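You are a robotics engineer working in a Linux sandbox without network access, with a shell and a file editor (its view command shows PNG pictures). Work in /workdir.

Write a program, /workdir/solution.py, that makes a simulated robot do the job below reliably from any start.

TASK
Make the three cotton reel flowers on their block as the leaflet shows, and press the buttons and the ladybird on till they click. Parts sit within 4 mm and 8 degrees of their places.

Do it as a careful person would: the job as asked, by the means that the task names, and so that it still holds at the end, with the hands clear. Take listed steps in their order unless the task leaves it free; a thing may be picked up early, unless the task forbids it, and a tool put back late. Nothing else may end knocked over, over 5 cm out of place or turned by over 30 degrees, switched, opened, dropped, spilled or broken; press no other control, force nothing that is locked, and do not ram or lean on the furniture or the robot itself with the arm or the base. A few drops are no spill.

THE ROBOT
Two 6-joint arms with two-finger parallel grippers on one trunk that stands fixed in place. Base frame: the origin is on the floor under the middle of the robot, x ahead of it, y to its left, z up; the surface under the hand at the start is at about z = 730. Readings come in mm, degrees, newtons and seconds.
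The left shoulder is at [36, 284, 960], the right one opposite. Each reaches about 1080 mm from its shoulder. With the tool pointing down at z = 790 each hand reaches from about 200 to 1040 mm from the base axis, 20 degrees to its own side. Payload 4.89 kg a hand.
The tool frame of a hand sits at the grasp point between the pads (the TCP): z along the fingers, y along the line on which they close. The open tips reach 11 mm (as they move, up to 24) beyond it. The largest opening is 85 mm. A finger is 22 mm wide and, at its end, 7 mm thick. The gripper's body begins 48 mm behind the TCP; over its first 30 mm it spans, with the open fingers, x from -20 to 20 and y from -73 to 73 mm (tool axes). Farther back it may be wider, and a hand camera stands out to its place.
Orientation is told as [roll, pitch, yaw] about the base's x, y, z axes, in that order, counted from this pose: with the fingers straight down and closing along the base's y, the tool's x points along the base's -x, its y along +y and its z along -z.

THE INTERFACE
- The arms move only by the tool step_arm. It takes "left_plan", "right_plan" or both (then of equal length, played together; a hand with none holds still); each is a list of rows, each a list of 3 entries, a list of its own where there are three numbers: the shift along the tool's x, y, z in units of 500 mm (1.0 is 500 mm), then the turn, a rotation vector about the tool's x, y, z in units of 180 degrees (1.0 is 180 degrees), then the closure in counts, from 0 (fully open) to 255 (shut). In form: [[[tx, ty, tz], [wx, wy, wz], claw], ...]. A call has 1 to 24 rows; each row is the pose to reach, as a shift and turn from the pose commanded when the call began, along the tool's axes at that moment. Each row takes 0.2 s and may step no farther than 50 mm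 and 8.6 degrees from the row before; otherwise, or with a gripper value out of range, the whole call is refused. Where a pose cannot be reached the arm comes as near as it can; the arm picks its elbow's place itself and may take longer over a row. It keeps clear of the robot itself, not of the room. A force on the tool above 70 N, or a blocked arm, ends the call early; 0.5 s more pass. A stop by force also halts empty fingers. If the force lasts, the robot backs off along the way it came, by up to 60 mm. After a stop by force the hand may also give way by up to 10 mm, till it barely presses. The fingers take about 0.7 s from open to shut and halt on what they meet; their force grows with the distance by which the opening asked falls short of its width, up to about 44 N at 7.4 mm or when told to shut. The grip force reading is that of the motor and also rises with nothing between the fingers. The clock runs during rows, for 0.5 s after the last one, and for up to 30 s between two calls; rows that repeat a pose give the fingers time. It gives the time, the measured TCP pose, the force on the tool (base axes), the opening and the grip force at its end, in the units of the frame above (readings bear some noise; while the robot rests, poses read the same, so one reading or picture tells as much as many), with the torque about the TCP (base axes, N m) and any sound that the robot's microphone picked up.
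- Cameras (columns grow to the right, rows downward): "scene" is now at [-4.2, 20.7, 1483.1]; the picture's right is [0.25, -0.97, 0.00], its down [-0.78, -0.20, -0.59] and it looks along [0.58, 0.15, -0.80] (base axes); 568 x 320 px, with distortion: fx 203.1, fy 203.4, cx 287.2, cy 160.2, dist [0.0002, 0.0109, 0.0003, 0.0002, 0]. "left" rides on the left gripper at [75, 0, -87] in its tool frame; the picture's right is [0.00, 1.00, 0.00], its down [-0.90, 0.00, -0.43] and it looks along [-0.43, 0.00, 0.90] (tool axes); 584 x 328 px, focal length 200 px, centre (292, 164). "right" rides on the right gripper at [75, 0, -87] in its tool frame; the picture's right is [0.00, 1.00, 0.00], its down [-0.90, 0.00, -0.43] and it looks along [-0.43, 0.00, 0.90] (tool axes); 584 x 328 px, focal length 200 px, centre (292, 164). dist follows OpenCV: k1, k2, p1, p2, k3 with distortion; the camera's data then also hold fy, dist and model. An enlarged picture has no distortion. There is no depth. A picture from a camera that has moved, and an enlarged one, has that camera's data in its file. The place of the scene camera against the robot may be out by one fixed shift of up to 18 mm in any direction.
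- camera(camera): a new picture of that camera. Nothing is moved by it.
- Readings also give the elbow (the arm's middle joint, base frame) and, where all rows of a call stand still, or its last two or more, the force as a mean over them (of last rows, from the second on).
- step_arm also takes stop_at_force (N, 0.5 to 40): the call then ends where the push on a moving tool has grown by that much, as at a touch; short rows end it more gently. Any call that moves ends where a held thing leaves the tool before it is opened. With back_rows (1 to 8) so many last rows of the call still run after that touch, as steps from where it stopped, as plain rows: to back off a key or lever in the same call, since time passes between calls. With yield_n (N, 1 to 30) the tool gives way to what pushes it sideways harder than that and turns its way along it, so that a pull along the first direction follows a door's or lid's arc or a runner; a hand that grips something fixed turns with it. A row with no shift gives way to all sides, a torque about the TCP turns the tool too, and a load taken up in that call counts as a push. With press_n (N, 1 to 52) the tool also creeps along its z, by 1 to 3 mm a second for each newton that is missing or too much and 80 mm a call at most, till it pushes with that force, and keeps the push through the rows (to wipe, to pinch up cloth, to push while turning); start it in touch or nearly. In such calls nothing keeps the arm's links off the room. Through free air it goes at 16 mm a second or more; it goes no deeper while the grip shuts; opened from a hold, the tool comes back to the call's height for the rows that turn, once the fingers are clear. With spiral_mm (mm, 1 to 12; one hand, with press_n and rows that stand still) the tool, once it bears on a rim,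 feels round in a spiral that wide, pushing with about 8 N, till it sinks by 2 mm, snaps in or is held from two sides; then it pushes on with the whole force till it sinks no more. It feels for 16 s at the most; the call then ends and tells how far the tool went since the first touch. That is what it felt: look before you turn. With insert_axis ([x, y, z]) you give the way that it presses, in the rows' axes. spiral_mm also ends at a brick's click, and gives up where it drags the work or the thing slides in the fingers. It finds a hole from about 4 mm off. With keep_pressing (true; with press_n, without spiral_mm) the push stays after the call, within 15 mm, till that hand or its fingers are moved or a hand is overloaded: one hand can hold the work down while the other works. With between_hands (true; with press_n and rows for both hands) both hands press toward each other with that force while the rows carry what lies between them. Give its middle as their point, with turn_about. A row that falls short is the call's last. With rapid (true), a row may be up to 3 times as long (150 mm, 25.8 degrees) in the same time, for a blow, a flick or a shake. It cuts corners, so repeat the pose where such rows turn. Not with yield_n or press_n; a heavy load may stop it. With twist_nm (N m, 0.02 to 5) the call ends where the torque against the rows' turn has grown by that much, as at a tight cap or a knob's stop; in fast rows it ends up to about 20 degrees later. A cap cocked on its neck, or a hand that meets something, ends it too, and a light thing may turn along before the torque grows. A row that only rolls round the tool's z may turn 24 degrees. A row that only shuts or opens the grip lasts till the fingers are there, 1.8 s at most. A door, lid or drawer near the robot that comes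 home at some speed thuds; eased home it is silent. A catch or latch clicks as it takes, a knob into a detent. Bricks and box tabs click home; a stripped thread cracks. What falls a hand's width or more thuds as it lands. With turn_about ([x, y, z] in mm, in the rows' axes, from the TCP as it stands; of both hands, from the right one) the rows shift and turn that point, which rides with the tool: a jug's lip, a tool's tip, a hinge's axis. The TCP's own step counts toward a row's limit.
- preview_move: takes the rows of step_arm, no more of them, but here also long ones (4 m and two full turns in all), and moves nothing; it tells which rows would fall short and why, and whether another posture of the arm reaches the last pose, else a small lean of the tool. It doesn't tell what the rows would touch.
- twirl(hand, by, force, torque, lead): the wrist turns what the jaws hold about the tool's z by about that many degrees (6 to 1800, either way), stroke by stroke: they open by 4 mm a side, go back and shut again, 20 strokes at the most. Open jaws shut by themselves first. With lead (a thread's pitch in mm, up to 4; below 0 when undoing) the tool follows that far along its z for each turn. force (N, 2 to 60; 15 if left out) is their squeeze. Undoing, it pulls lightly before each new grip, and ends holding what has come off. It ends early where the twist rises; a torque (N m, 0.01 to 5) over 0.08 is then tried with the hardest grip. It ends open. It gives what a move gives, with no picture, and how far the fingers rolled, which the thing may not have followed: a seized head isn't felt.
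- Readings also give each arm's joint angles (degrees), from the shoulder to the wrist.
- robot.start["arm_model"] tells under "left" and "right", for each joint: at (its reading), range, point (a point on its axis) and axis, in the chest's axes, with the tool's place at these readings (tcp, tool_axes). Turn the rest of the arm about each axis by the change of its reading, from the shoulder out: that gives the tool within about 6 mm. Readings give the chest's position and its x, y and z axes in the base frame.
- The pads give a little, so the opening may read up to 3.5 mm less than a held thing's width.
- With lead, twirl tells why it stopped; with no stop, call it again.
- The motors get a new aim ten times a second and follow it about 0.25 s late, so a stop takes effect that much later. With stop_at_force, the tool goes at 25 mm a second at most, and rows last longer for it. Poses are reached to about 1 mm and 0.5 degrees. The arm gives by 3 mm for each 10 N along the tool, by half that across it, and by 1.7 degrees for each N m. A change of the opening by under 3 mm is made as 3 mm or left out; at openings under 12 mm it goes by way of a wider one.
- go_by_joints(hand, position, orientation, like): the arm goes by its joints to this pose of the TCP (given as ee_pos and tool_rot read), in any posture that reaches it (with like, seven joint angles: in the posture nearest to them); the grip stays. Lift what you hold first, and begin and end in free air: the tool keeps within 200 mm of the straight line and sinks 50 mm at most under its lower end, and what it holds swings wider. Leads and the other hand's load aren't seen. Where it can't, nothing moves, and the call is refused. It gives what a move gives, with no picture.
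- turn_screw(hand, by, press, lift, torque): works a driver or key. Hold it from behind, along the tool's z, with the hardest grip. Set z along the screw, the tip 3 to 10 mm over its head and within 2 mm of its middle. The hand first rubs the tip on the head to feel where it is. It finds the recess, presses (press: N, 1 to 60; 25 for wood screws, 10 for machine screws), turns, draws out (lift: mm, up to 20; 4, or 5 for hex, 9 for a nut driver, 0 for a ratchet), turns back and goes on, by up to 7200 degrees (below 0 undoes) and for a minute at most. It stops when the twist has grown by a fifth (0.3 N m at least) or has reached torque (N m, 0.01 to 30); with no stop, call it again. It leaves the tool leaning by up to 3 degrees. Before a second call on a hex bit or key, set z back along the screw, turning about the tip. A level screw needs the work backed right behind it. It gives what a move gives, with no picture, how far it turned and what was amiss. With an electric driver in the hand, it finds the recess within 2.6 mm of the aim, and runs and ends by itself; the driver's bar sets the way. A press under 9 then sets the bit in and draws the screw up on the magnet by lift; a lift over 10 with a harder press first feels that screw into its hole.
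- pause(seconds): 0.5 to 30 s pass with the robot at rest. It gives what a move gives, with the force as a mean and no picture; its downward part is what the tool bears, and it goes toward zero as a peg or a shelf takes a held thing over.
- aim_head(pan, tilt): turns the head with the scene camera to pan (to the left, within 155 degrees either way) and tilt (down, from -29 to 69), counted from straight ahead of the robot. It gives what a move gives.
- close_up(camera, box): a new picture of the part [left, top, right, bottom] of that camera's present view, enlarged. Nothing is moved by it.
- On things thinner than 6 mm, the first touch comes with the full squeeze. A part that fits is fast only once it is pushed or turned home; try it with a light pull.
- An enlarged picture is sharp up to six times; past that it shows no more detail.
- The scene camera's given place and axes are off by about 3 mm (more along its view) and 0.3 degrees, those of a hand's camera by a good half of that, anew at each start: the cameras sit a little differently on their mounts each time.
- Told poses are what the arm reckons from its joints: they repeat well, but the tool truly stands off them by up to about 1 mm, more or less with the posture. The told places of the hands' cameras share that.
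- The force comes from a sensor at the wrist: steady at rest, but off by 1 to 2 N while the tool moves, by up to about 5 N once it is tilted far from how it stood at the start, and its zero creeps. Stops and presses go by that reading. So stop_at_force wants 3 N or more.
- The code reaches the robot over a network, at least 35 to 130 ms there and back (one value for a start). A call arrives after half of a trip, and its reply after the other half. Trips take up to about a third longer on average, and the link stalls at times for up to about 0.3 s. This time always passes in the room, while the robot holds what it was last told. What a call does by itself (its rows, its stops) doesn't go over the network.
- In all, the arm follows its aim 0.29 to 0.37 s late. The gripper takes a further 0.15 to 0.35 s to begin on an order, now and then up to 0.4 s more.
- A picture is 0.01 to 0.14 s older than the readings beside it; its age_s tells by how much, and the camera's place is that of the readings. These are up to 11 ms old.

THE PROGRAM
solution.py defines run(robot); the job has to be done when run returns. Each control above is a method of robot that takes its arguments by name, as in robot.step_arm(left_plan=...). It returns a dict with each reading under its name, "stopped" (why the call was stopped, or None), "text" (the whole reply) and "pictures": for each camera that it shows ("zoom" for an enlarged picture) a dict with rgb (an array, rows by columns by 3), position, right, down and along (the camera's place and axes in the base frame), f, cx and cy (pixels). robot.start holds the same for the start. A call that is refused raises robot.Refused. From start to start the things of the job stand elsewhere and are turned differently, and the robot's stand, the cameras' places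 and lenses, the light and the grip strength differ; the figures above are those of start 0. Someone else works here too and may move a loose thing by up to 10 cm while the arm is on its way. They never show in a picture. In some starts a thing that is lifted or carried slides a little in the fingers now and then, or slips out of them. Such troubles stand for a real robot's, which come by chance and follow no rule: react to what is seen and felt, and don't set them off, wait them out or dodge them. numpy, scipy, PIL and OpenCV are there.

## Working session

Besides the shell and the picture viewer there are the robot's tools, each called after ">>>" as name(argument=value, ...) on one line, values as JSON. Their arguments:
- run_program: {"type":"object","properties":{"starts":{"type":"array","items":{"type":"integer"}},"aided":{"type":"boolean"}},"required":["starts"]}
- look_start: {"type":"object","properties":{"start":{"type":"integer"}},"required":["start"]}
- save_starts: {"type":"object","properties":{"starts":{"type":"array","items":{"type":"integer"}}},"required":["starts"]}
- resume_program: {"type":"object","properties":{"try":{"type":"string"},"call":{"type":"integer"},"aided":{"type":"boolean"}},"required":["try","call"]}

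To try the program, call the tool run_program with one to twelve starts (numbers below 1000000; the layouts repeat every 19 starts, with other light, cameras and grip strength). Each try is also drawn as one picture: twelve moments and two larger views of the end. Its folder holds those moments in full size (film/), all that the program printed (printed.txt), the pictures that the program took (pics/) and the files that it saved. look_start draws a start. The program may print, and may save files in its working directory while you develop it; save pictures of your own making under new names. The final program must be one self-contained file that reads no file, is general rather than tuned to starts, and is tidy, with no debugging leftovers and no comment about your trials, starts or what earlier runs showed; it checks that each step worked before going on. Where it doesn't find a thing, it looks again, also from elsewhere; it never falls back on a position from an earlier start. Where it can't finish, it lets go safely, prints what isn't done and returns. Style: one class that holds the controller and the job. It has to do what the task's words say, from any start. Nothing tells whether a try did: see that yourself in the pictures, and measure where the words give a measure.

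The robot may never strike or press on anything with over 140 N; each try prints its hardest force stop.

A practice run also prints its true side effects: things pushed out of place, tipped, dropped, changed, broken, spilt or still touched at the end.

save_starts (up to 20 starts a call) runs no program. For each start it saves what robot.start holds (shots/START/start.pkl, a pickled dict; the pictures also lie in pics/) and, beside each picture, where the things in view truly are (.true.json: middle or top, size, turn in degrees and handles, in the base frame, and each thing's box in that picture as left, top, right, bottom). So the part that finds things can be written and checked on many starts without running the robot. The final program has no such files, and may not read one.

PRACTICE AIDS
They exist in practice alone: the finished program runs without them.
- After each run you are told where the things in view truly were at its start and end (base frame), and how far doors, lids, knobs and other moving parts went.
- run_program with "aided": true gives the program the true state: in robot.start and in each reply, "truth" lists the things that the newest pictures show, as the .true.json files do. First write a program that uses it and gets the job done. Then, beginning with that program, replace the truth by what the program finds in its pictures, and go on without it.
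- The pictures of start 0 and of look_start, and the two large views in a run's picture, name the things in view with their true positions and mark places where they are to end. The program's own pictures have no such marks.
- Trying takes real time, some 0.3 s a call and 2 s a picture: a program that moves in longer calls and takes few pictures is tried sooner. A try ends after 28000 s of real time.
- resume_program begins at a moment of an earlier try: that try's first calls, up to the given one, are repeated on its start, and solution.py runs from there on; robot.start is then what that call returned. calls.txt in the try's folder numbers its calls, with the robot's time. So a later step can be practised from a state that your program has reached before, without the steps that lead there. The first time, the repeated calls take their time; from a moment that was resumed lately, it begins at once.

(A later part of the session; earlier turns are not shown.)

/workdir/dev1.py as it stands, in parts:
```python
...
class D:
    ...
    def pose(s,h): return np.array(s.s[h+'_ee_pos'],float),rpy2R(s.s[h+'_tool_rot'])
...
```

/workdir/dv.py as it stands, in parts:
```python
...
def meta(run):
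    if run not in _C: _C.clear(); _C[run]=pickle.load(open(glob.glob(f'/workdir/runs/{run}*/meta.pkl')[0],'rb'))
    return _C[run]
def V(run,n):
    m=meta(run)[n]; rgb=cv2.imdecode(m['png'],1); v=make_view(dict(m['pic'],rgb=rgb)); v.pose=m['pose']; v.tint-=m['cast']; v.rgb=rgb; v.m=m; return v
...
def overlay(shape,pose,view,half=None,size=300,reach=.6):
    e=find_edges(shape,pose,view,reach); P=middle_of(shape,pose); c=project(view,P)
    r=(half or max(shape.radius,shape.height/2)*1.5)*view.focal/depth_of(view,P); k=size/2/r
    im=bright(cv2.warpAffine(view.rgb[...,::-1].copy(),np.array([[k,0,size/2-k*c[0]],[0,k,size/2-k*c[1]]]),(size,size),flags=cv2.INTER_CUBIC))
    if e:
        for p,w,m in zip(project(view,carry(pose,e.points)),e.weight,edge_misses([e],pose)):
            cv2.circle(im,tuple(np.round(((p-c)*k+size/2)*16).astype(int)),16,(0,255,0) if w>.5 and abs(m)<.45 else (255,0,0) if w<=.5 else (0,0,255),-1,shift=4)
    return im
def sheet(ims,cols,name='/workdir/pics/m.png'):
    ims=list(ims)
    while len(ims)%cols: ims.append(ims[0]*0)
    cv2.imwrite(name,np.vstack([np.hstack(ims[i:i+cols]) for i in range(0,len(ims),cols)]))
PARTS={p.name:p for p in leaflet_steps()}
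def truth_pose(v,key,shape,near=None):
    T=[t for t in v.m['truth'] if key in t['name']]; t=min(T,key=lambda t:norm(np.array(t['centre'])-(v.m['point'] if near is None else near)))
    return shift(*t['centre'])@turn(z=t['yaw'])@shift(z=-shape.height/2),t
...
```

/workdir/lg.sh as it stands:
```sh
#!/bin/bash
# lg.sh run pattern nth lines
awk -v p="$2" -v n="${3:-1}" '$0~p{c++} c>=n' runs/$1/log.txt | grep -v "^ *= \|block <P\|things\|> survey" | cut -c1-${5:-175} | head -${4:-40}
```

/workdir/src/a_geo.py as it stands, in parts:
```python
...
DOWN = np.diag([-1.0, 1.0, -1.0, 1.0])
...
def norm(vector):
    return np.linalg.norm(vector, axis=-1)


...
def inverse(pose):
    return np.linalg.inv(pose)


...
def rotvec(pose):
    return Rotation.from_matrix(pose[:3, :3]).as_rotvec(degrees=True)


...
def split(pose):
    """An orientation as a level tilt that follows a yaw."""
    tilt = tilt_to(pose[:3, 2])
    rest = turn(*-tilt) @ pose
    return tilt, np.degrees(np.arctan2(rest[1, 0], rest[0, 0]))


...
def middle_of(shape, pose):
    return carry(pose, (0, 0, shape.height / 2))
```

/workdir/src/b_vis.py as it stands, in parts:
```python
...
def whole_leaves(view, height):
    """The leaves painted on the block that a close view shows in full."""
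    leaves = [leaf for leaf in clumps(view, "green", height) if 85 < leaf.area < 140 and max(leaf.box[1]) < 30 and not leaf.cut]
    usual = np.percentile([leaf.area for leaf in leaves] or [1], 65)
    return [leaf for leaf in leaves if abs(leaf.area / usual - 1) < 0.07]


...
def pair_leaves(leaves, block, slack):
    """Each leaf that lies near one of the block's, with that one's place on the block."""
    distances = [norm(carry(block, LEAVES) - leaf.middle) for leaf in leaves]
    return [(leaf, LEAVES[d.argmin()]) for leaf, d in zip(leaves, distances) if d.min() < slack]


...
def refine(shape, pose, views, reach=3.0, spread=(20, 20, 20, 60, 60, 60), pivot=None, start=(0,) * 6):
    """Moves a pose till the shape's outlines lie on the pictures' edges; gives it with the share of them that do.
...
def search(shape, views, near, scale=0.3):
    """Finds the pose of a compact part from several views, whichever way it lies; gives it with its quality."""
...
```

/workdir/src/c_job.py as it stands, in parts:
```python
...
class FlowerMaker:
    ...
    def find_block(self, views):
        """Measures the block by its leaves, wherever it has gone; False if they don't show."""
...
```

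```bash
cd /workdir && sed -n 139,200p runs/024_start7/log.txt | cut -c1-330
```

```text
> check short stem #243 left
  > measure short stem #243 left
    > inspect short stem [2] #249 left
      ~ refine stem [73, 74] by [-0.3 -2.4  0. ] [-1.2 -0.2 -0. ] share 0.64 err [ 0.  -2.7  0. ] tilt 1.2/1 yaw 0.0
      = (<P [583.  193.5 742.1] t1.2 y172.4> 0.64)
    = (<P [583.  193.5 742.1] t1.2 y172.4> <P [583.3 194.7 742. ] t0.0 y172.4>)
  > trim short stem <P [583.  193.5 742.1] t1.2 y172.4> <P [583.3 194.7 742. ] t0.0 y172.4> #249 left
    ~ refine stem [75] by [0.2 0.1 0. ] [-0.  0. -0.] share 0.09 err [ 0.2 -2.6  0. ] tilt 1.2/1 yaw 0.0
> recover #253 left
  - feel <T [583.5 189.7 960.4] t1.4 y-52.5> 5.00 10.00 = 0.63
  > survey None #255 left
    block <P [502.  205.5 766. ] t0.0 y172.4> leaflet <P [683.7 150.7 730. ] t0.0 y0.6> shift [ 3.7 -7.4 -2.9] table 730.0
    things pu[ 543 -232]1167 pu[432 473]676 pi[ 706 -120]1293 pi[573 516]801 or[624 -82]1202 or[573 358]710 ye[763 671]33767 ye[ 692 -198]533 ye[ 534 -115]485 ye[ 395 -137]498 gr[635 490]163 gr[636 433]133
> check short stem #261 left
  > measure short stem #261 left
    > inspect short stem [2] #268 left
      ~ refine stem [80, 81] by [-0.3 -0.  -0.4] [ 0.3  0.3 -0. ] share 0.72 err [ 0.  -0.3 -0.4] tilt 0.4/1 yaw 0.0
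      = (<P [583.2 194.4 741.6] t0.4 y172.4> 0.72)
    = (<P [583.2 194.4 741.6] t0.4 y172.4> <P [583.3 194.7 742. ] t0.0 y172.4>)
> fit long stem #268 left
  > locate long stem #268 left
    > examine stem [634.6 490.5 835.6] #268 left
      - trace_stem stem [3] [634.6 490.5 835.6] = (<P [634.2 488.3 743. ] t0.2 y0.0> 0.77)
      = <P [634.2 488.3 743. ] t0.2 y0.0>
    > survey None #277 left
      block <P [502.  205.5 766. ] t0.0 y172.4> leaflet <P [683.7 150.7 730. ] t0.0 y0.6> shift [ 3.7 -7.4 -2.9] table 730.0
      things pu[ 543 -232]1170 pu[432 473]678 pi[ 705 -119]1298 pi[573 516]797 or[624 -82]1204 or[573 358]706 ye[763 670]33674 ye[ 692 -198]533 ye[ 534 -115]491 ye[ 395 -137]500 gr[635 491]163 gr[636 433]133
    = <P [634.2 488.3 743. ] t0.2 y0.0>
  > pick long stem <T [634.6 488.  882.3] t0.2 y0.0> #283 left
    ~ refine stem [89] by [ 0.1 -0.   0. ] [-0.  0.  0.] share 0.80 err [-0.5  0.1 -0.5] tilt 0.2/0 yaw 0.0
    - feel <T [634.6 488.  882.3] t0.2 y0.0> = 0.79
    - feel <T [634.8 487.4 952.9] t0.2 y-0.0> 5.00 15.00 = 0.61
    = True
  > insert long stem #290 left
    > find_mouth long stem #290 left
      #292 {} [563.6, 322.5, 1043.0] F [-0.6, -0.5, -0.1] op 0.0 stopped in row 9 (left hand): the held thing left the tool; the commanded pose is now the  ['heard: thud']
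> recover #292 left
  - feel <T [ 563.6  322.4 1083.1] t0.1 y-7.6> 5.00 10.00 = 0.42
  > survey None #294 left
    !! MOVED long green stem [635. 488. 828.] [607. 339. 742.] 90
    block <P [502.  205.5 766. ] t0.0 y172.4> leaflet <P [683.7 150.7 730. ] t0.0 y0.6> shift [ 3.7 -7.4 -2.9] table 730.0
    things pu[ 543 -232]1165 pu[432 473]678 pi[ 705 -120]1302 pi[573 516]793 or[624 -82]1209 or[573 358]708 ye[763 667]35024 ye[ 692 -198]533 ye[ 534 -115]487 ye[ 395 -137]500 gr[635 433]133 gr[610 319]100
> fit long stem #300 left
  > locate long stem #300 left
    > survey None #300 left
      block <P [502.  205.5 766. ] t0.0 y172.4> leaflet <P [683.7 150.7 730. ] t0.0 y0.6> shift [ 3.7 -7.4 -2.9] table 730.0
      things pu[ 543 -232]1165 pu[432 473]678 pi[ 705 -119]1304 pi[573 516]801 or[624 -82]1202 or[573 358]712 ye[763 667]35052 ye[ 692 -198]528 ye[ 534 -115]489 ye[ 395 -137]500 gr[635 433]133 gr[610 319]101
    > examine stem [602.7 351.2 744. ] #335 left
      - trace_stem stem [3] [602.7 351.2 744. ] = (<P [645.4 211.5 741.4] t89.8 y40.3> 0.00)
      - trace_stem stem [3] [620.6 292.2 741.7] = (<P [643.9 217.  741.5] t89.7 y55.5> 0.00)
    > examine stem [709.1 360.1 744. ] #358 left
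      - trace_stem stem [3] [709.1 360.1 744. ] = (<T [633.9 429.6 912.7] t0.3 y64.3> 0.00)
    > examine stem [635.4 432.8 820.8] #371 left
      - trace_stem stem [3] [635.4 432.8 820.8] = (<P [634.1 430.1 715.8] t0.2 y41.2> 0.00)
    > examine stem [610.3 319.  744. ] #380 left
      - trace_stem stem [3] [610.3 319.  744. ] = (<P [644.7 215.2 740.4] t89.6 y5.1> 0.00)
> recover #389 left
  - feel <T [552.5 319.5 917.3] t0.3 y-0.2> 5.00 10.00 = 0.55
  > survey None #391 left
    block <P [502.  205.5 766. ] t0.0 y172.4> leaflet <P [683.7 150.7 730. ] t0.0 y0.6> shift [ 3.7 -7.4 -2.9] table 730.0
    things pu[ 543 -232]1161 pu[432 473]678 pi[ 705 -120]1287 pi[573 516]801 or[624 -82]1198 or[573 358]710 ye[763 667]34989 ye[ 692 -198]533 ye[ 534 -115]487 ye[ 395 -137]496 gr[636 433]133 gr[610 319]101
> fit long stem #397 left
```

```bash
cd /workdir && python3 - <<'E'
exec(open('dv.py').read().split("if __name__")[0])
M=meta('024_start7')
for m in M[70:115]: print(m['n'],m['call'],m['stack'][-2:],m['cam'],m['point'])
E
```

```text
70 224 ['insert', 'find_mouth'] left [502.48 205.39 766.01]
71 228 ['insert', 'find_mouth'] left [502.48 205.39 766.01]
72 233 ['insert', 'check_grip'] left [583.22 194.83 841.43]
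73 246 ['check', 'measure'] left [583.27 194.73 826.01]
74 249 ['check', 'measure'] left [583.27 194.73 826.01]
75 253 ['check', 'trim'] left [583.02 192.29 799.05]
76 258 ['recover', 'survey'] scene [540.   560.   730.01]
77 259 ['recover', 'survey'] scene [540.   280.   730.01]
78 260 ['recover', 'survey'] scene [540.     0.   730.01]
79 261 ['recover', 'survey'] scene [ 540.   -260.    730.01]
80 265 ['check', 'measure'] left [583.27 194.73 826.01]
81 268 ['check', 'measure'] left [583.27 194.73 826.01]
82 271 ['locate', 'examine'] left [634.6  490.47 835.64]
83 274 ['locate', 'examine'] left [634.6  490.47 835.64]
84 277 ['locate', 'examine'] left [634.6  490.47 835.64]
85 280 ['locate', 'survey'] scene [540.   560.   730.01]
86 281 ['locate', 'survey'] scene [540.   280.   730.01]
87 282 ['locate', 'survey'] scene [540.     0.   730.01]
88 283 ['locate', 'survey'] scene [ 540.   -260.    730.01]
89 287 ['fit', 'pick'] left [634.44 488.13 827.54]
90 297 ['recover', 'survey'] scene [540.   560.   730.01]
91 298 ['recover', 'survey'] scene [540.   280.   730.01]
92 299 ['recover', 'survey'] scene [540.     0.   730.01]
93 300 ['recover', 'survey'] scene [ 540.   -260.    730.01]
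94 301 ['locate', 'survey'] scene [540.   560.   730.01]
95 302 ['locate', 'survey'] scene [540.   280.   730.01]
96 303 ['locate', 'survey'] scene [540.     0.   730.01]
97 304 ['locate', 'survey'] scene [ 540.   -260.    730.01]
98 308 ['fit', 'locate'] left None
99 311 ['fit', 'locate'] left None
100 317 ['fit', 'locate'] right None
101 320 ['fit', 'locate'] right None
102 323 ['fit', 'locate'] right None
103 326 ['fit', 'locate'] right None
104 332 ['fit', 'locate'] left None
105 335 ['fit', 'locate'] left None
106 338 ['locate', 'examine'] left [602.74 351.16 744.01]
107 341 ['locate', 'examine'] left [602.74 351.16 744.01]
108 344 ['locate', 'examine'] left [602.74 351.16 744.01]
109 347 ['locate', 'examine'] left [620.62 292.23 741.75]
110 351 ['locate', 'examine'] left [620.62 292.23 741.75]
111 355 ['locate', 'examine'] left [620.62 292.23 741.75]
112 358 ['fit', 'locate'] left None
113 362 ['locate', 'examine'] left [709.08 360.13 744.01]
114 365 ['locate', 'examine'] left [709.08 360.13 744.01]
```

```bash
cd /workdir && python3 dv.py 024_start7 73 74 75 90 91 106 107 108 109
```

```text
(no output)
```

View /workdir/pics/m.png

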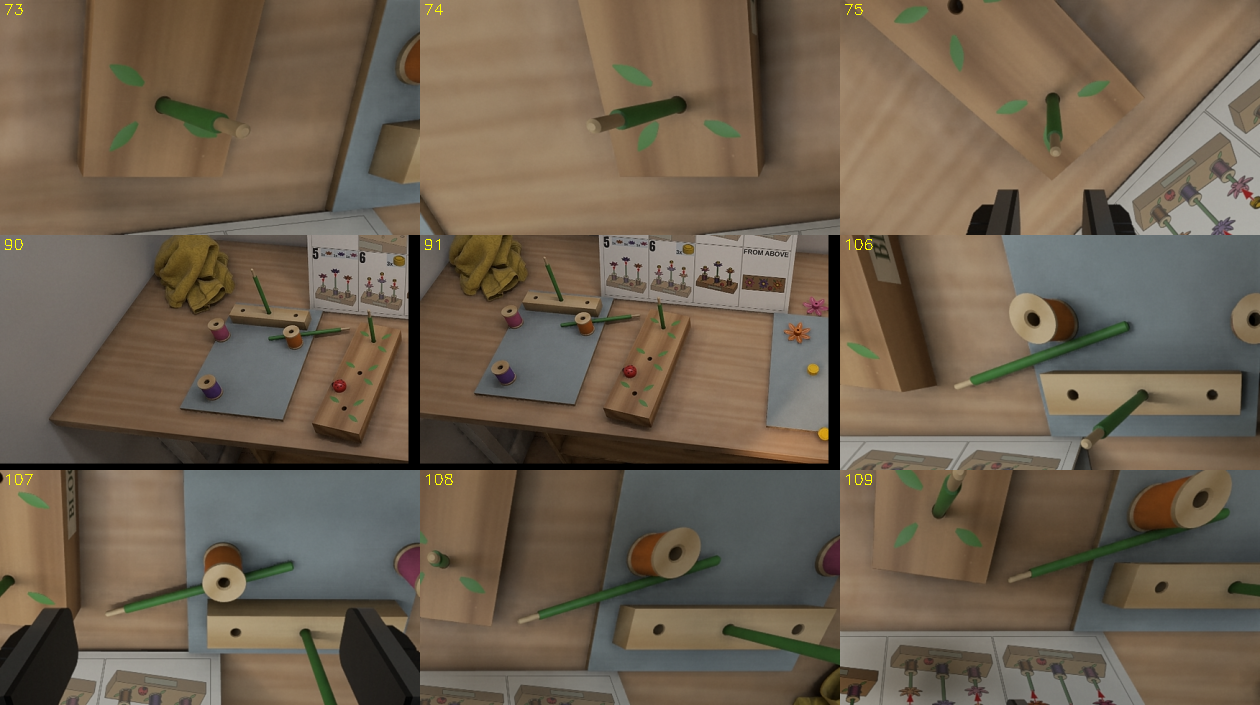

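```bash
cd /workdir && python3 - <<'E'
exec(open('dv.py').read().split("if __name__")[0])
r='024_start7'
sh=PARTS['short stem'].shape
ims=[]
for n in (73,74,80,81):
    v=V(r,n); P,t=truth_pose(v,'short green',sh); print(n,t['centre'],t['tilt'],v.m['tcp'][:3,3],v.m['pic'].get('age_s'), v.m['pic']['position'], v.pose[:3,3], [ (t['centre'],t['yaw']) for t in v.m['truth'] if 'block' in t['name']])
    ims.append(overlay(sh,P,v,size=420))
    for vs in ([v],):
        p,s=refine(sh,P,vs,6.0,(4,4,2,2,2,.01)); print('  ',middle_of(sh,p)-t['centre'],s)
sheet(ims,4)
E
sed -n 106,139p runs/024_start7/log.txt | cut -c1-220 | grep -v things
```

```text
73 [584.0, 194.0, 799.0] 1 [628.2 113.6 896.6] 0.034 [553.6 122.4 983.4] [555.22 123.59 981.93] [([502.0, 205.0, 751.0], 173.0)]
   [-0.25 -0.05 -0.37] 0.6903378367424011
74 [583.0, 195.0, 799.0] 1 [646.8 262.4 895.5] 0.054 [573.2 271.  983.2] [574.55 272.26 981.46] [([502.0, 205.0, 751.0], 173.0)]
   [-0.24 -0.42 -0.42] 0.7769165635108948
80 [583.0, 195.0, 799.0] 1 [638.1 269.4 896.2] 0.043 [563.5 268.4 983.9] [564.98 270.01 981.99] [([502.0, 205.0, 751.0], 173.0)]
   [ 0.04 -0.45 -0.44] 0.7742679119110107
81 [583.0, 195.0, 799.0] 1 [639.  119.5 896.6] 0.043 [564.2 118.7 984. ] [565.87 120.09 982.39] [([502.0, 205.0, 751.0], 173.0)]
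   [ 0.1   0.12 -0.24] 0.7038863897323608
> fit short stem #193 right
  > locate short stem #193 right
    > examine stem [636.1 374.6 806.8] #193 right
      - trace_stem stem [3] [636.1 374.6 806.8] = (<P [634.5 372.  743. ] t0.1 y0.0> 0.69)
      = <P [634.5 372.  743. ] t0.1 y0.0>
    > survey None #206 left
      block <P [502.5 205.4 766. ] t0.0 y172.4> leaflet <P [683.7 150.7 730. ] t0.0 y0.6> shift [ 3.7 -7.4 -2.9] table 730.0
    = <P [634.5 372.  743. ] t0.1 y0.0>
  > pick short stem <T [634.5 371.8 827.3] t0.1 y45.0> #212 left
    ~ refine stem [69] by [-0.2  0.2  0. ] [-0. -0. -0.] share 0.76 err [ 0.3  0.1 -1. ] tilt 0.1/0 yaw 0.0
    - feel <T [634.3 372.1 827.3] t0.1 y45.0> = 0.84
    - feel <T [633.7 371.9 896.7] t0.3 y45.1> 5.00 15.00 = 0.39
    = True
  > insert short stem #220 left
    > find_mouth short stem #220 left
      !! SLID short stem tool frame [-0.4  0.5 -1.8] tilt 0 0 pic 70
      !! SLID short stem tool frame [-0.1  0.5 -1.8] tilt 0 0 pic 71
      - find_block [2] = True
      = [583.3 194.7 766. ]
    > check_grip #232 left
      !! SLID short stem tool frame [-0.8  0.3 -1.6] tilt 0 0 pic 72
      ~ held stem 72 by [0.1 0.3 0.2] [ 0.2 -0.1 -0. ] share 0.80 err [-0.7  0.1 -1.3] tilt 0.5/0 yaw 0.0
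    > lower short stem <P [583.3 194.7 742. ] t0.0 y-52.6> [583.3 194.7 766. ] [0. 0. 0.] #233 left
      - feel <T [582.8 194.9 837.4] t0.1 y-7.4> 1.50 4.00 = 0.89
      - feel <T [583.  194.3 830. ] t0.3 y-7.3> 3.00 = 0.63
      = True
    = <P [583.3 194.7 742. ] t0.0 y-52.6>
  > settle short stem <P [583.3 194.7 742. ] t0.0 y-52.6> #240 left
    - feel <T [583.  194.3 823.4] t0.3 y-7.3> 4.00 5 = 0.60
    > press_home short stem #241 left
    > let_go 49.00 #241 left
      - feel <T [582.7 194.4 872.1] t0.3 y-7.3> 5.00 10.00 = 0.30
> check short stem #243 left
```

View /workdir/pics/m.png

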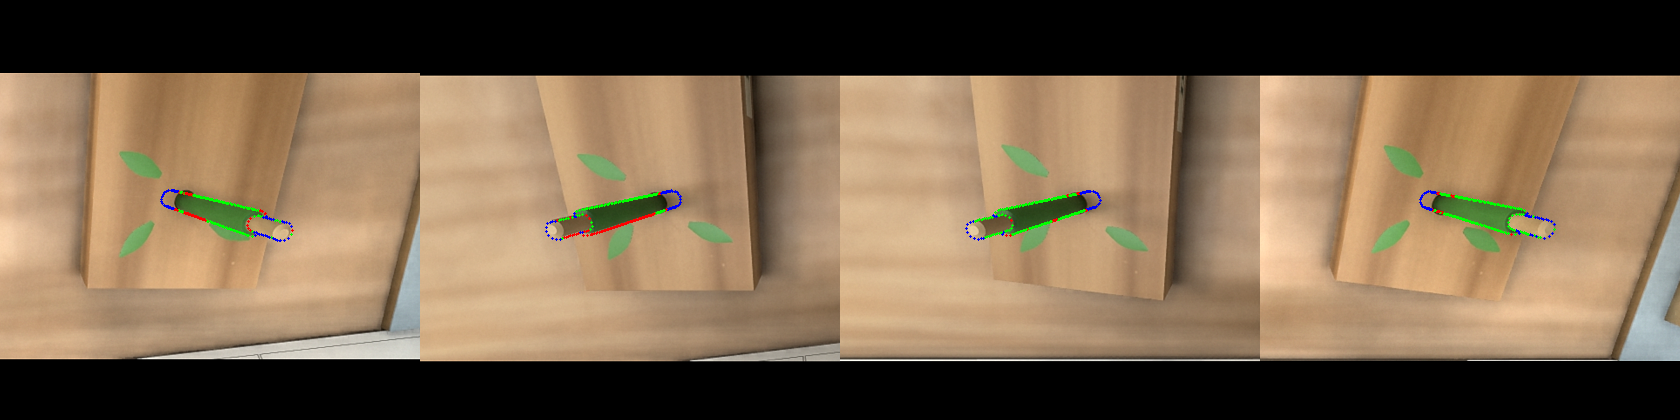

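```bash
cd /workdir && python3 - <<'E'
exec(open('dv.py').read().split("if __name__")[0])
r='024_start7'
part=PARTS['short stem']; sh=part.shape
vs=[V(r,73),V(r,74)]
seat=vs[0].m['block']@part.seat
for reach in (6,4,3,2,1.2):
    p,s=refine(sh,seat,vs,reach,(4,4,2,2,2,.01)); print(reach,middle_of(sh,p),s,rotvec(inverse(seat)@p))
E
for d in runs/024_*; do echo $d $(grep -c "> lower" $d/log.txt) $(grep -A4 "> lower" $d/log.txt | grep -c "= False") trims $(grep -c "> trim" $d/log.txt); done
grep -h -B1 "> trim" runs/024_*/log.txt | grep "> trim" | cut -c1-150
```

```text
6 [583.02 192.29 799.05] 0.6370983719825745 [-1.2  -0.21 -0.  ]
4 [583.02 192.29 799.05] 0.632619321346283 [-1.18 -0.22 -0.  ]
3 [583.02 192.3  799.06] 0.6347900629043579 [-1.19 -0.22 -0.  ]
2 [583.02 192.3  799.05] 0.6326225399971008 [-1.18 -0.22 -0.  ]
1.2 [583.02 192.3  799.02] 0.6289584040641785 [-1.18 -0.22 -0.  ]
runs/024_start10 13 0 trims 1
runs/024_start11 13 0 trims 1
runs/024_start12 13 0 trims 2
runs/024_start13 3 0 trims 3
runs/024_start16 13 0 trims 0
runs/024_start2 13 0 trims 0
runs/024_start3 13 0 trims 1
runs/024_start4 13 0 trims 2
runs/024_start5 13 0 trims 2
runs/024_start7 2 0 trims 1
runs/024_start8 13 0 trims 0
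runs/024_start9 13 0 trims 2
  > trim ladybird <P [432.5 190.4 767.3] t0.4 y-166.2> <P [434.7 192.5 766.2] t0.0 y-166.8> #111 right
  > trim short stem <P [608.4 272.5 742.8] t0.2 y-97.7> <P [607.4 269.8 742.6] t0.0 y-97.7> #173 left
  > trim short stem <P [361.6 218.6 742.6] t0.2 y34.7> <P [362.4 213.2 742.4] t0.0 y34.7> #169 left
  > trim long stem <P [429.8 260.1 742.7] t1.3 y34.0> <P [430.2 260.4 742.4] t0.0 y34.0> #241 left
  > trim long stem <P [574.7  70.7 743.8] t1.2 y44.9> <P [571.3  74.9 742.2] t0.0 y44.9> #223 left
  > trim long stem <P [574.2  70.8 743.4] t1.7 y44.9> <P [571.3  74.9 742.2] t0.0 y44.9> #242 left
  > trim long stem <P [574.4  72.  742.8] t0.1 y44.9> <P [571.3  74.9 742.2] t0.0 y44.9> #263 left
  > trim orange flower <P [535.2 282.5 863.8] t0.5 y96.9> <P [536.6 282.4 864.2] t0.0 y105.0> #581 left
  > trim ladybird <P [396.9 154.6 768.4] t0.4 y129.6> <P [399.3 156.5 766.1] t0.0 y129.4> #108 right
  > trim button on the pink flower <P [458.1  46.3 850.4] t0.2 y128.7> <P [457.3  44.2 849.1] t0.0 y128.9> #832 right
  > trim medium stem <P [410.5  35.7 742.4] t0.1 y-105.7> <P [411.7  41.1 742.1] t0.0 y-105.7> #278 left
  > trim medium stem <P [411.7  37.9 741.9] t0.7 y-105.7> <P [411.7  41.1 742.1] t0.0 y-105.7> #297 left
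  > trim short stem <P [583.  193.5 742.1] t1.2 y172.4> <P [583.3 194.7 742. ] t0.0 y172.4> #249 left
  > trim long stem <P [470.9 145.  742.1] t1.2 y-11.7> <P [471.1 144.7 742.1] t0.0 y-11.7> #214 left
  > trim long stem <P [471.1 144.4 741.8] t1.6 y-11.7> <P [471.1 144.7 742.1] t0.0 y-11.7> #235 left
```

```bash
cd /workdir && for d in runs/024_*; do echo == $d; grep -B5 "> trim .* stem" $d/log.txt | grep "refine stem" | cut -c1-150; done; echo; grep -h "~ refine stem \[[0-9]*, [0-9]*\]" runs/024_*/log.txt | python3 -c "
import sys,re,numpy as np
E=[]
for l in sys.stdin:
    m=re.search(r'share ([\d.]+) err \[(.*?)\]',l)
    if m and float(m[1])>.3: E.append([float(x) for x in m[2].split()])
E=np.array(E); print(len(E),E.std(0),np.percentile(np.hypot(*E[:,:2].T),[50,80,90,95,99,100]))"
```

```text
== runs/024_start10
== runs/024_start11
      ~ refine stem [49, 50] by [1.  2.9 0.2] [ 0.1 -0.2  0. ] share 0.66 err [1.4 0.8 0.8] tilt 0.2/0 yaw 0.0
== runs/024_start12
      ~ refine stem [49, 50] by [-1.   5.6  0.2] [-0.2  0.  -0. ] share 0.73 err [-0.5 -1.2  0.6] tilt 0.2/0 yaw 0.0
      ~ refine stem [66, 67] by [ 1.4 -1.   0.3] [1.  0.7 0. ] share 0.77 err [-0.5 -0.5  0.2] tilt 1.3/1 yaw 0.0
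== runs/024_start13
      ~ refine stem [63, 64] by [ 3.9 -2.6  1.5] [-0.6  1.1 -0. ] share 0.82 err [-0.8 -1.6  1.3] tilt 1.2/1 yaw 0.0
      ~ refine stem [67, 68] by [ 3.4 -1.7  1.2] [-1.   1.4  0. ] share 0.76 err [-0.3 -0.7  0.9] tilt 1.7/1 yaw 0.0
      ~ refine stem [71, 72] by [ 3.  -3.1  0.5] [-0.  -0.1 -0. ] share 0.76 err [-0.7 -0.2  0.3] tilt 0.1/0 yaw 0.0
== runs/024_start16
== runs/024_start2
== runs/024_start3
== runs/024_start4
== runs/024_start5
      ~ refine stem [76, 77] by [-1.2 -5.3  0.3] [ 0.  -0.1  0. ] share 0.78 err [ 0.4 -0.2 -0.1] tilt 0.1/0 yaw 0.0
      ~ refine stem [80, 81] by [-0.1 -4.1 -0.3] [-0.   0.7 -0. ] share 0.76 err [ 0.5 -1.  -0.6] tilt 0.7/0 yaw 0.0
== runs/024_start7
      ~ refine stem [73, 74] by [-0.3 -2.4  0. ] [-1.2 -0.2 -0. ] share 0.64 err [ 0.  -2.7  0. ] tilt 1.2/1 yaw 0.0
== runs/024_start8
== runs/024_start9
      ~ refine stem [63, 64] by [ 1.2  1.5 -0. ] [-0.9  0.8  0. ] share 0.83 err [ 0.3  0.1 -0.5] tilt 1.2/1 yaw 0.0
      ~ refine stem [67, 68] by [-0.2  2.2 -0.3] [-1.6 -0.4 -0. ] share 0.77 err [-0.1 -0.2 -0.7] tilt 1.6/2 yaw 0.0

106 [0.51928285 0.70674672 0.54758605] [0.67082039 1.08166538 1.52787355 1.82403058 2.08415699 2.7       ]
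```

```bash
cd /workdir && ./lg.sh 024_start12 "> insert short stem" 1 45 200; ./lg.sh 024_start5 "> insert medium stem" 1 32 200;  python3 - <<'E'
exec(open('dv.py').read().split("if __name__")[0])
for r in ('024_start12','024_start5','024_start11','024_start13'):
    last=None
    for m in meta(r):
        b=[(t['centre'],t['yaw']) for t in m['truth'] if 'block' in t['name']]
        if b and b!=last: print(r,m['n'],m['call'],m['stack'][-2:],b); last=b
E
```

```text
  > insert short stem #140 left
    > find_mouth short stem #140 left
      - find_block [2] = True
    > check_grip #152 left
      ~ held stem 48 by [ 0.  -0.2  0.1] [ 0.1 -0.2 -0. ] share 0.75 err [-0.5  0.8 -0.3] tilt 0.7/1 yaw 0.0
    > lower short stem <P [362.4 213.2 742.4] t0.0 y-70.3> [362.4 213.2 766.4] [0. 0. 0.] #153 left
      #159 {'stop_at_force': 4.0} [362.1, 213.6, 847.7] F [-0.2, -0.1, 0.5] op 8.0 stopped in row 8 (left hand): the force on the tool changed by as much as was asked; the c []
      - feel <T [362.2 213.2 838.5] t0.5 y-14.1> 1.50 4.00 = 9.23
      #160 {'press_n': 5, 'spiral_mm': 5} [361.2, 213.6, 825.0] F [2.5, 1.2, 2.3] op 8.0  ['the left tool went since the first touch: [-0.6, 0.3, -0.9]']
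  > settle short stem <P [362.4 213.2 742.4] t0.0 y-70.3> #160 left
    - feel <T [361.2 213.6 824.5] t0.2 y-13.9> 4.00 5 = 0.54
    > press_home short stem #161 left
    > let_go 49.00 #161 left
      - feel <T [361.4 213.7 874. ] t0.3 y-13.9> 5.00 10.00 = 2.42
> check short stem #163 left
  > measure short stem #163 left
    > inspect short stem [2] #169 left
      ~ refine stem [49, 50] by [-1.   5.6  0.2] [-0.2  0.  -0. ] share 0.73 err [-0.5 -1.2  0.6] tilt 0.2/0 yaw 0.0
  > trim short stem <P [361.6 218.6 742.6] t0.2 y34.7> <P [362.4 213.2 742.4] t0.0 y34.7> #169 left
    ~ refine stem [51] by [ 0.3  0.4 -0. ] [-0.  0.  0.] share 0.31 err [-0.3 -0.8  0.6] tilt 0.2/0 yaw 0.0
    - feel <T [361.7 219.3 826.9] t0.2 y-32.8> = 0.44
    > check_grip #176 left
      ~ held stem 52 by [ 0.2  0.3 -0.1] [-0. -0. -0.] share 0.74 err [-0.  -0.5  0.5] tilt 0.3/0 yaw 0.0
    > settle short stem <P [362.4 213.2 742.4] t0.0 y34.7> #181 left
      #182 {'stop_at_force': 5} [362.3, 213.4, 827.0] F [0.5, 1.2, 0.0] op 8.0 stopped in row 2 (left hand): the force on the tool changed by as much as was asked; the c []
      - feel <T [362.3 213.1 824.8] t0.2 y-32.8> 4.00 5 = 2.25
      > press_home short stem #182 left
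      > let_go 49.00 #182 left
        - feel <T [362.3 213.4 876. ] t0.5 y-32.8> 5.00 10.00 = 0.50
> check short stem #184 left
  > measure short stem #184 left
    > inspect short stem [2] #190 left
      ~ refine stem [53, 54] by [-1.1 -0.1  0.2] [ 0.4 -0.4 -0. ] share 0.58 err [-0.6 -2.   0.6] tilt 0.5/0 yaw 0.0
> fit long stem #190 left
  > locate long stem #190 left
    > examine stem [536.4 591.6 835.1] #190 left
      - trace_stem stem [3] [536.4 591.6 835.1] = (<P [534.9 586.6 743.4] t0.5 y0.0> 0.53)
  > pick long stem <T [534.3 587.7 882.7] t0.5 y67.5> #205 left
    ~ refine stem [62] by [ 0.1 -0.   0. ] [0.  0.1 0. ] share 0.80 err [-0.3 -0.8 -0.1] tilt 0.5/0 yaw 0.0
    - feel <T [534.5 587.6 882.7] t0.5 y67.5> = 0.58
    - feel <T [533.7 588.2 952.4] t0.3 y67.7> 5.00 15.00 = 0.45
  > insert long stem #212 left
    > find_mouth long stem #212 left
      !! SLID long stem tool frame [-0.8  1.4 -0.7] tilt 0 0 pic 63
      - find_block [2] = True
  > insert medium stem #249 left
    > find_mouth medium stem #249 left
      !! SLID medium stem tool frame [-0.3 -0.6 -1.5] tilt 0 0 pic 74
      - find_block [2] = True
    > check_grip #261 left
      ~ held stem 75 by [ 0.2 -0.3  0.2] [-0.1 -0.7  0. ] share 0.79 err [-0.1  0.1 -0.7] tilt 0.6/0 yaw 0.0
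    > lower medium stem <P [411.7  41.1 742.1] t0.0 y-45.7> [411.7  41.1 766.1] [0. 0. 0.] #262 left
      - feel <T [411.9  40.7 864.8] t0.3 y-34.3> 1.50 4.00 = 0.52
      - feel <T [411.7  40.5 857.5] t0.3 y-34.1> 3.00 = 0.49
  > settle medium stem <P [411.7  41.1 742.1] t0.0 y-45.7> #269 left
    - feel <T [411.7  40.5 850.8] t0.3 y-34.1> 4.00 5 = 1.29
    > press_home medium stem #270 left
    > let_go 49.00 #270 left
      - feel <T [411.6  40.8 900. ] t0.2 y-34.1> 5.00 10.00 = 0.41
> check medium stem #272 left
  > measure medium stem #272 left
    > inspect medium stem [2] #278 left
      ~ refine stem [76, 77] by [-1.2 -5.3  0.3] [ 0.  -0.1  0. ] share 0.78 err [ 0.4 -0.2 -0.1] tilt 0.1/0 yaw 0.0
  > trim medium stem <P [410.5  35.7 742.4] t0.1 y-105.7> <P [411.7  41.1 742.1] t0.0 y-105.7> #278 left
    ~ refine stem [78] by [-0.1 -0.1 -0. ] [ 0.  0. -0.] share 0.73 err [ 0.4 -0.3 -0.1] tilt 0.1/0 yaw 0.0
    - feel <T [410.4  35.8 853.7] t0.1 y-49.5> = 0.76
    > check_grip #285 left
      ~ held stem 79 by [ 0.3  0.1 -0.1] [ 0.1 -0.1 -0. ] share 0.64 err [-0.3 -0.1 -0.2] tilt 0.2/0 yaw 0.0
    > settle medium stem <P [411.7  41.1 742.1] t0.0 y-105.7> #288 left
      #289 {'stop_at_force': 5} [411.6, 40.1, 853.0] F [0.2, -1.0, 0.7] op 8.0 stopped in row 2 (left hand): the force on the tool changed by as much as was asked; the c []
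      - feel <T [411.8  40.7 850.9] t0.3 y-49.5> 4.00 5 = 2.21
      > press_home medium stem #289 left
      > let_go 49.00 #289 left
        - feel <T [411.6  40.1 902. ] t0.5 y-49.4> 5.00 10.00 = 0.36
> check medium stem #291 left
  > measure medium stem #291 left
    > inspect medium stem [2] #297 left
024_start12 0 5 ['prepare'] [([431.0, 260.0, 751.0], 35.0)]
024_start12 34 104 ['check', 'measure'] [([429.0, 260.0, 751.0], 35.0)]
024_start12 49 166 ['check', 'measure'] [([431.0, 265.0, 751.0], 33.0)]
024_start12 52 177 ['trim', 'check_grip'] [([430.0, 265.0, 751.0], 33.0)]
024_start12 53 187 ['check', 'measure'] [([430.0, 261.0, 751.0], 34.0)]
024_start12 83 304 ['check', 'measure'] [([430.0, 261.0, 751.0], 35.0)]
024_start5 0 5 ['prepare'] [([435.0, 120.0, 751.0], -105.0)]
024_start5 35 109 ['check', 'measure'] [([434.0, 120.0, 751.0], -106.0)]
024_start5 76 275 ['check', 'measure'] [([433.0, 115.0, 751.0], -106.0)]
024_start5 80 294 ['check', 'measure'] [([434.0, 117.0, 751.0], -106.0)]
024_start5 84 313 ['check', 'measure'] [([434.0, 119.0, 751.0], -106.0)]
024_start11 0 5 ['prepare'] [([596.0, 188.0, 751.0], -98.0)]
024_start11 49 170 ['check', 'measure'] [([595.0, 191.0, 751.0], -99.0)]
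024_start11 53 190 ['check', 'measure'] [([595.0, 190.0, 751.0], -98.0)]
024_start13 0 5 ['prepare'] [([570.0, 75.0, 751.0], 45.0)]
024_start13 50 172 ['check', 'measure'] [([571.0, 75.0, 751.0], 45.0)]
024_start13 63 220 ['check', 'measure'] [([575.0, 73.0, 751.0], 43.0)]
```

```bash
cd /workdir && cat > t_leaves.py <<'E'
exec(open('dv.py').read().split("if __name__")[0])
import collections
for r in sys.argv[1:]:
    out=collections.OrderedDict()
    for m in meta(r):
        if m['stack'][-1] in('find_mouth','view_seat') and m['point'] is not None and m['block'] is not None and norm(m['point']-m['block'][:3,3])<1e-6:
            v=V(r,m['n']); L=whole_leaves(v,m['block'][2,3]); P=pair_leaves(L,m['block'],5)
            out.setdefault(m['held'][0] if m['held'] else 'x',[]).append('%d'%len(P)+('+%d'%(len(L)-len(P)) if len(L)>len(P) else ''))
    print(r,' | '.join(','.join(v) for v in out.values()))
E
python3 t_leaves.py 024_start2 024_start3 024_start4 024_start5 024_start8 024_start9 024_start10 024_start11 024_start12 024_start13 024_start16; grep -c "find_block.*False" runs/024_*/log.txt; grep -B12 "recover" runs/024_start16/log.txt | cut -c1-170 | grep -v "things\|block <P" | tail -40
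```

```text
024_start2 5,4 | 4,5 | 9,7 | 5+1,4 | 6,4 | 4,3 | 1,3 | 3,5 | 3,5 | 1+1,2 | 4,5 | 3,4 | 1,0
024_start3 6,6 | 5,5 | 9,8 | 6,5 | 5,5 | 3,5 | 6,4 | 8,4 | 2,5 | 5,3 | 5,2 | 4,4+1 | 5,3
024_start4 6,7 | 3,3 | 6,5 | 5,5 | 7,4 | 4,7 | 4,5 | 8,6 | 5,6 | 2,5 | 3,0 | 2,5+1 | 2,5
024_start5 4,3 | 9,9 | 8,8 | 3,4 | 4,4 | 3,3 | 4,7 | 3,2 | 4,3 | 4,3 | 3,2 | 5,3+1 | 5+1,3
024_start8 7,6 | 5,4 | 9+1,9 | 5,6 | 5,4 | 6,3 | 5,6 | 3,1 | 4,3 | 4,3+1 | 2,2 | 5,3 | 5,3
024_start9 5,3 | 6,6 | 5,5 | 3,3 | 6,5,4,5 | 4,2 | 4,6 | 4,5 | 4,4 | 2,1 | 3,3 | 3,3 | 2,3
024_start10 6,4 | 4,4 | 6,6 | 4,5 | 3,7 | 3,4 | 4,5 | 3,2 | 4,4 | 5,4 | 3,1 | 4+1,3 | 4,3
024_start11 7,5 | 9,9 | 8,8 | 8,7 | 4,4 | 5,4 | 2,5 | 5,3 | 3,5 | 5+1,4 | 5,3 | 2,6 | 3,4
024_start12 6,4 | 6,5 | 5,8 | 4,3 | 7,7 | 6,4 | 6,5 | 3,7 | 3,5 | 4,5 | 2+1,5 | 3,5 | 5,3
024_start13 9,7 | 6,5 | 8,8+1 | 0+3,0+3,0+3,0+3,1+3,0+3,0+3,0+3,0+3,0+3,0+3,0+3,0+3,0+3,0+3,0+3,0+3,0+3,0+3,0+3,0+1,1+1,1+1,0+1,0+2,0+1,0+3,0+3,0+3,0+3,0+3,0+3,0+3,0+3,0+3,0+3,0+3,0+3,0+3,0+3,0+3,0+3,0+3,0+3,0+3,0+3,0+3,0+3,0+3,0+3,0+3,0+3,0+3,0+3,0+3,0+3,0+3,0+3,0+3,0+3,0+3,0+3
024_start16 6,6 | 8,9 | 9+1,8 | 6,6 | 5,4 | 3,3 | 5,4 | 4,4 | 3,3 | 4,3 | 2,3 | 4,1+1 | 3,3
runs/024_start10/log.txt:0
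runs/024_start11/log.txt:0
runs/024_start12/log.txt:0
runs/024_start13/log.txt:31
runs/024_start16/log.txt:3
runs/024_start2/log.txt:1
runs/024_start3/log.txt:0
runs/024_start4/log.txt:0
runs/024_start5/log.txt:0
runs/024_start7/log.txt:0
runs/024_start8/log.txt:0
runs/024_start9/log.txt:0
    > survey None #325 left
    = <P [630.9 573.2 738.5] t0.0 y6.6>
  > pick purple reel <T [625.2 580.  771.1] t58.0 y130.4> #332 left
    ~ refine reel [99] by [-0.  -0.3  0. ] [ 0.  0. -0.] share 0.99 err [-0.1 -0.   0.5] tilt 0.0/0 yaw 0.0
    - feel <T [625.2 579.8 771.1] t58.0 y130.3> = 0.86
    - feel <T [624.4 579.5 821.4] t57.7 y130.4> 5.00 15.00 = 0.32
    = True
  > insert purple reel #340 left
    > find_mouth purple reel #340 left
      #342 {} [624.4, 576.4, 901.4] F [3.1, 1.5, 3.9] op 0.0 stopped in row 4 (left hand): the held thing left the tool; the commanded pose is now the  []
> recover #342 left
--
      - find_block [0] = False
      > inspect short stem [0] #509 right
        ~ refine stem [] by [0. 0. 0.] [0. 0. 0.] share 0.00 err [0.2 0.4 0.2] tilt 0.0/0 yaw 0.0
        = (<P [564.2 361.4 742.2] t0.0 y-81.7> 0.00)
      > survey None #509 right
        !! SLID pink flower tool frame [ 0.8 -0.4 -1.5] tilt 12 12 pic 150
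        !! SLID pink flower tool frame [ 0.8 -0.4 -1.5] tilt 12 12 pic 151
        !! SLID pink flower tool frame [ 0.8 -0.4 -1.5] tilt 12 12 pic 152
        !! SLID pink flower tool frame [ 0.8 -0.4 -1.5] tilt 12 12 pic 153
> recover #513 right
```

```bash
cd /workdir && for r in 12 13 9; do echo == $r; cat runs/024_start$r/printed.txt | head -8; done; grep -B7 "^> recover" runs/024_start12/log.txt | cut -c1-250 | grep -v "things\|block <P"
```

```text
== 12
button on the pink flower: the arm was held up on its way
button on the orange flower: it slipped out of the fingers
button on the orange flower: the arm was held up on its way
All three flowers and the ladybird are in place.
== 13
medium stem: its seat was not found
getting clear: it slipped out of the fingers
medium stem: it slipped out of the fingers
medium stem: its seat was not found
medium stem: its seat was not found
medium stem: its seat was not found
medium stem: its seat was not found
medium stem: the arm was held up on its way
== 9
pink reel: it sits askew in the fingers
getting clear: it slipped out of the fingers
All three flowers and the ladybird are in place.
> fit button on the pink flower #643 left
  > locate button on the pink flower #643 left
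    > examine button [462.   60.7 744.4] #643 left
      - search button [3] [462.   60.7 744.4] = (<P [462.1  61.2 738.6] t5.2 y-20.2> 0.61)
      ~ refine button [182, 183, 184] by [ 0.1 -0.  -0. ] [ 0.  -0.  -9.2] share 0.82 err [-0.2  0.2  0.8] tilt 0.0/0 yaw 0.0
      = <P [461.8  61.2 738.5] t0.0 y-29.3>
    > survey None #653 left
> recover #655 left
--
    ~ refine button [226] by [ 0.  -0.1 -0. ] [-0.  0.  0.] share 0.98 err [ 0.2 -0.7  0.7] tilt 0.0/0 yaw 0.0
    - feel <T [ 485.2 -145.7  756.5] t0.0 y86.9> = 0.30
    - feel <T [ 485.4 -145.6  791.4] t0.1 y86.5> 5.00 15.00 = 0.45
    = True
  > insert button on the orange flower #798 right
    > find_mouth button on the orange flower #798 right
      #800 {} [468.5, 41.0, 892.9] F [0.4, -0.1, -0.6] op 0.0 stopped in row 9 (right hand): the held thing left the tool; the commanded pose is now the ['heard: thud']
> recover #800 right
--
    - feel <T [498.4 307.2 901. ] t0.4 y19.9> 4.00 5 = 2.53
    > press_home button on the orange flower #854 right
      #855 {'press_n': 10} [498.3, 307.0, 902.0] F [0.3, -0.2, 9.9] op 21.6  ['heard: snap']
    > let_go 32.00 #855 right
      - feel <T [498.2 306.9 934. ] t0.4 y19.9> 5.00 10.00 = 6.40
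> check button on the orange flower #857 right
  > measure button on the orange flower #857 right
> recover #860 right
```

```bash
cd /workdir && grep -E "^ *(65[2-6]|85[4-9]|86[01])\b" runs/024_start12/calls.txt | cut -c1-260; python3 - <<'E'
exec(open('dv.py').read().split("if __name__")[0])
for m in meta('024_start12'):
    if 640<m['call']<662 or 850<m['call']<880: print(m['n'],m['call'],m['stack'][-1],m['cam'],m['tcp'][:3,3],split(m['tcp']@DOWN))
E
grep -A3 "^> recover #655\|^> recover #860" runs/024_start12/log.txt | cut -c1-150; ./lg.sh 024_start9 "> insert pink reel" 1 32 200
```

```text
652 960.1 s step_arm
653 960.2 s close_up
654 960.7 s preview_move
655 965.2 s step_arm
656 966.3 s step_arm
854 1251.7 s step_arm
855 1253.6 s step_arm
856 1255.5 s step_arm
857 1257.8 s step_arm
858 1258.0 s preview_move
859 1262.7 s step_arm
860 1263.6 s step_arm
861 1265.2 s step_arm
181 643 measure left [553.5 381.2 939.9] (array([ 0.1, -0.1,  0. ]), np.float64(-0.2999127335454505))
182 647 examine left [527.8 139.9 814.7] (array([-0.1,  0.2,  0. ]), np.float64(-0.19982546180111105))
183 650 examine left [442.1  61.4 813.7] (array([ 0.1, -0.3,  0. ]), np.float64(-0.1997382100175625))
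184 653 examine left [526.5 -19.9 814.6] (array([ 0.1, -0.3,  0. ]), np.float64(-0.1997382100175625))
185 661 survey scene [ 300.   289.7 1400.3] (array([-0. , -0.2,  0. ]), np.float64(-0.20000001003514223))
244 866 survey scene [ 300.5 -289.8 1400.2] (array([-0.2,  0.2,  0. ]), np.float64(0.3003490664544986))
245 867 survey scene [ 300.5 -289.8 1400.2] (array([-0.2,  0.2,  0. ]), np.float64(0.3003490664544986))
246 868 survey scene [ 300.5 -289.8 1400.2] (array([-0.2,  0.2,  0. ]), np.float64(0.3003490664544986))
247 869 survey scene [ 300.5 -289.8 1400.2] (array([-0.2,  0.2,  0. ]), np.float64(0.3003490664544986))
248 872 measure left [552.7 231.1 951.2] (array([-0.,  0.,  0.]), np.float64(0.0))
249 875 measure left [554.  381.9 952.1] (array([-0.,  0.,  0.]), np.float64(0.0))
250 879 measure left [448.3 251.3 925.1] (array([ 0.24,  0.21, -0.  ]), np.float64(-30.10026177773434))
> recover #655 left
  - feel <T [ 304.2  293.  1440.1] t0.4 y-0.3> 5.00 10.00 = 0.30
  > survey None #657 left
    block <P [430.8 259.7 766.4] t0.0 y34.5> leaflet <P [583.  250.  730.4] t0.0 y0.3> shift [6.7 2.3 1.2] table 730.4
--
> recover #860 right
  - feel <T [ 300.4 -286.5 1444.3] t0.2 y-0.2> 5.00 10.00 = 0.67
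  > survey None #862 right
    block <P [430.9 259.9 766.4] t0.0 y34.6> leaflet <P [583.  250.  730.4] t0.0 y0.3> shift [6.7 2.3 1.2] table 730.4
  > insert pink reel #328 left
    > find_mouth pink reel #328 left
      !! SLID pink reel tool frame [-17.3  -1.   11.1] tilt 2 0 pic 94
      !! SLID pink reel tool frame [-17.3  -1.   11.1] tilt 2 0 pic 95
      !! SLID pink reel tool frame [-16.8  -0.8  11.5] tilt 2 0 pic 96
      !! SLID pink reel tool frame [-16.8  -0.8  11.5] tilt 2 0 pic 97
      - find_block [2] = True
      > inspect short stem [2] #337 left
        ~ refine stem [95, 97] by [ 0.   0.7 -0.5] [ 0.  -0.1  0. ] share 0.75 err [ 0.2  0.  -0.4] tilt 0.1/0 yaw 0.0
    > check_grip #341 left
      !! SLID pink reel tool frame [-17.4  -0.4  10.9] tilt 2 0 pic 98
      ~ held reel 98 by [-0.4 -0.3  0.1] [-0.1 -0.   0. ] share 0.24 err [-0.  -0.3 20.6] tilt 0.2/2 yaw 0.0
> recover #342 left
  > set_down [7] #342 left
    #347 {'stop_at_force': 15} [418.4, 310.5, 814.5] F [-0.2, 4.7, -0.6] op 0.0 stopped in row 3 (left hand): the held thing left the tool; the commanded pose is now the  []
> recover #347 left
  - feel <T [418.3 310.5 854.5] t57.9 y56.6> 5.00 10.00 = 0.46
> fit pink reel #355 left
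  > locate pink reel #355 left
    > examine reel [ 580.8 -141.1  744.1] #367 left
      - search reel [3] [ 580.8 -141.1  744.1] = (<P [ 563.6 -160.2  739. ] t84.9 y74.3> 0.12)
    > examine reel [399.7 293.3 752.1] #397 left
      - search reel [3] [399.7 293.3 752.1] = (<P [400.5 279.7 730.4] t0.3 y5.2> 0.66)
      ~ refine reel [117, 118, 119] by [ 0. -0. -0.] [0.  0.  3.8] share 0.79 err [-0.3 -0.4  0.4] tilt 0.0/0 yaw 0.0
  > pick pink reel <T [407.2 285.7 762.9] t58.0 y42.8> #412 left
    ~ refine reel [124] by [ 0.   0.2 -0. ] [ 0. -0.  0.] share 0.71 err [-0.3 -0.2  0.4] tilt 0.0/0 yaw 0.0
    - feel <T [407.3 285.9 762.9] t58.0 y42.8> = 0.68
    - feel <T [407.3 286.4 812.6] t57.9 y42.8> 5.00 15.00 = 0.33
  > insert pink reel #420 left
    > find_mouth pink reel #420 left
      - find_block [2] = True
      > inspect short stem [2] #430 left
```

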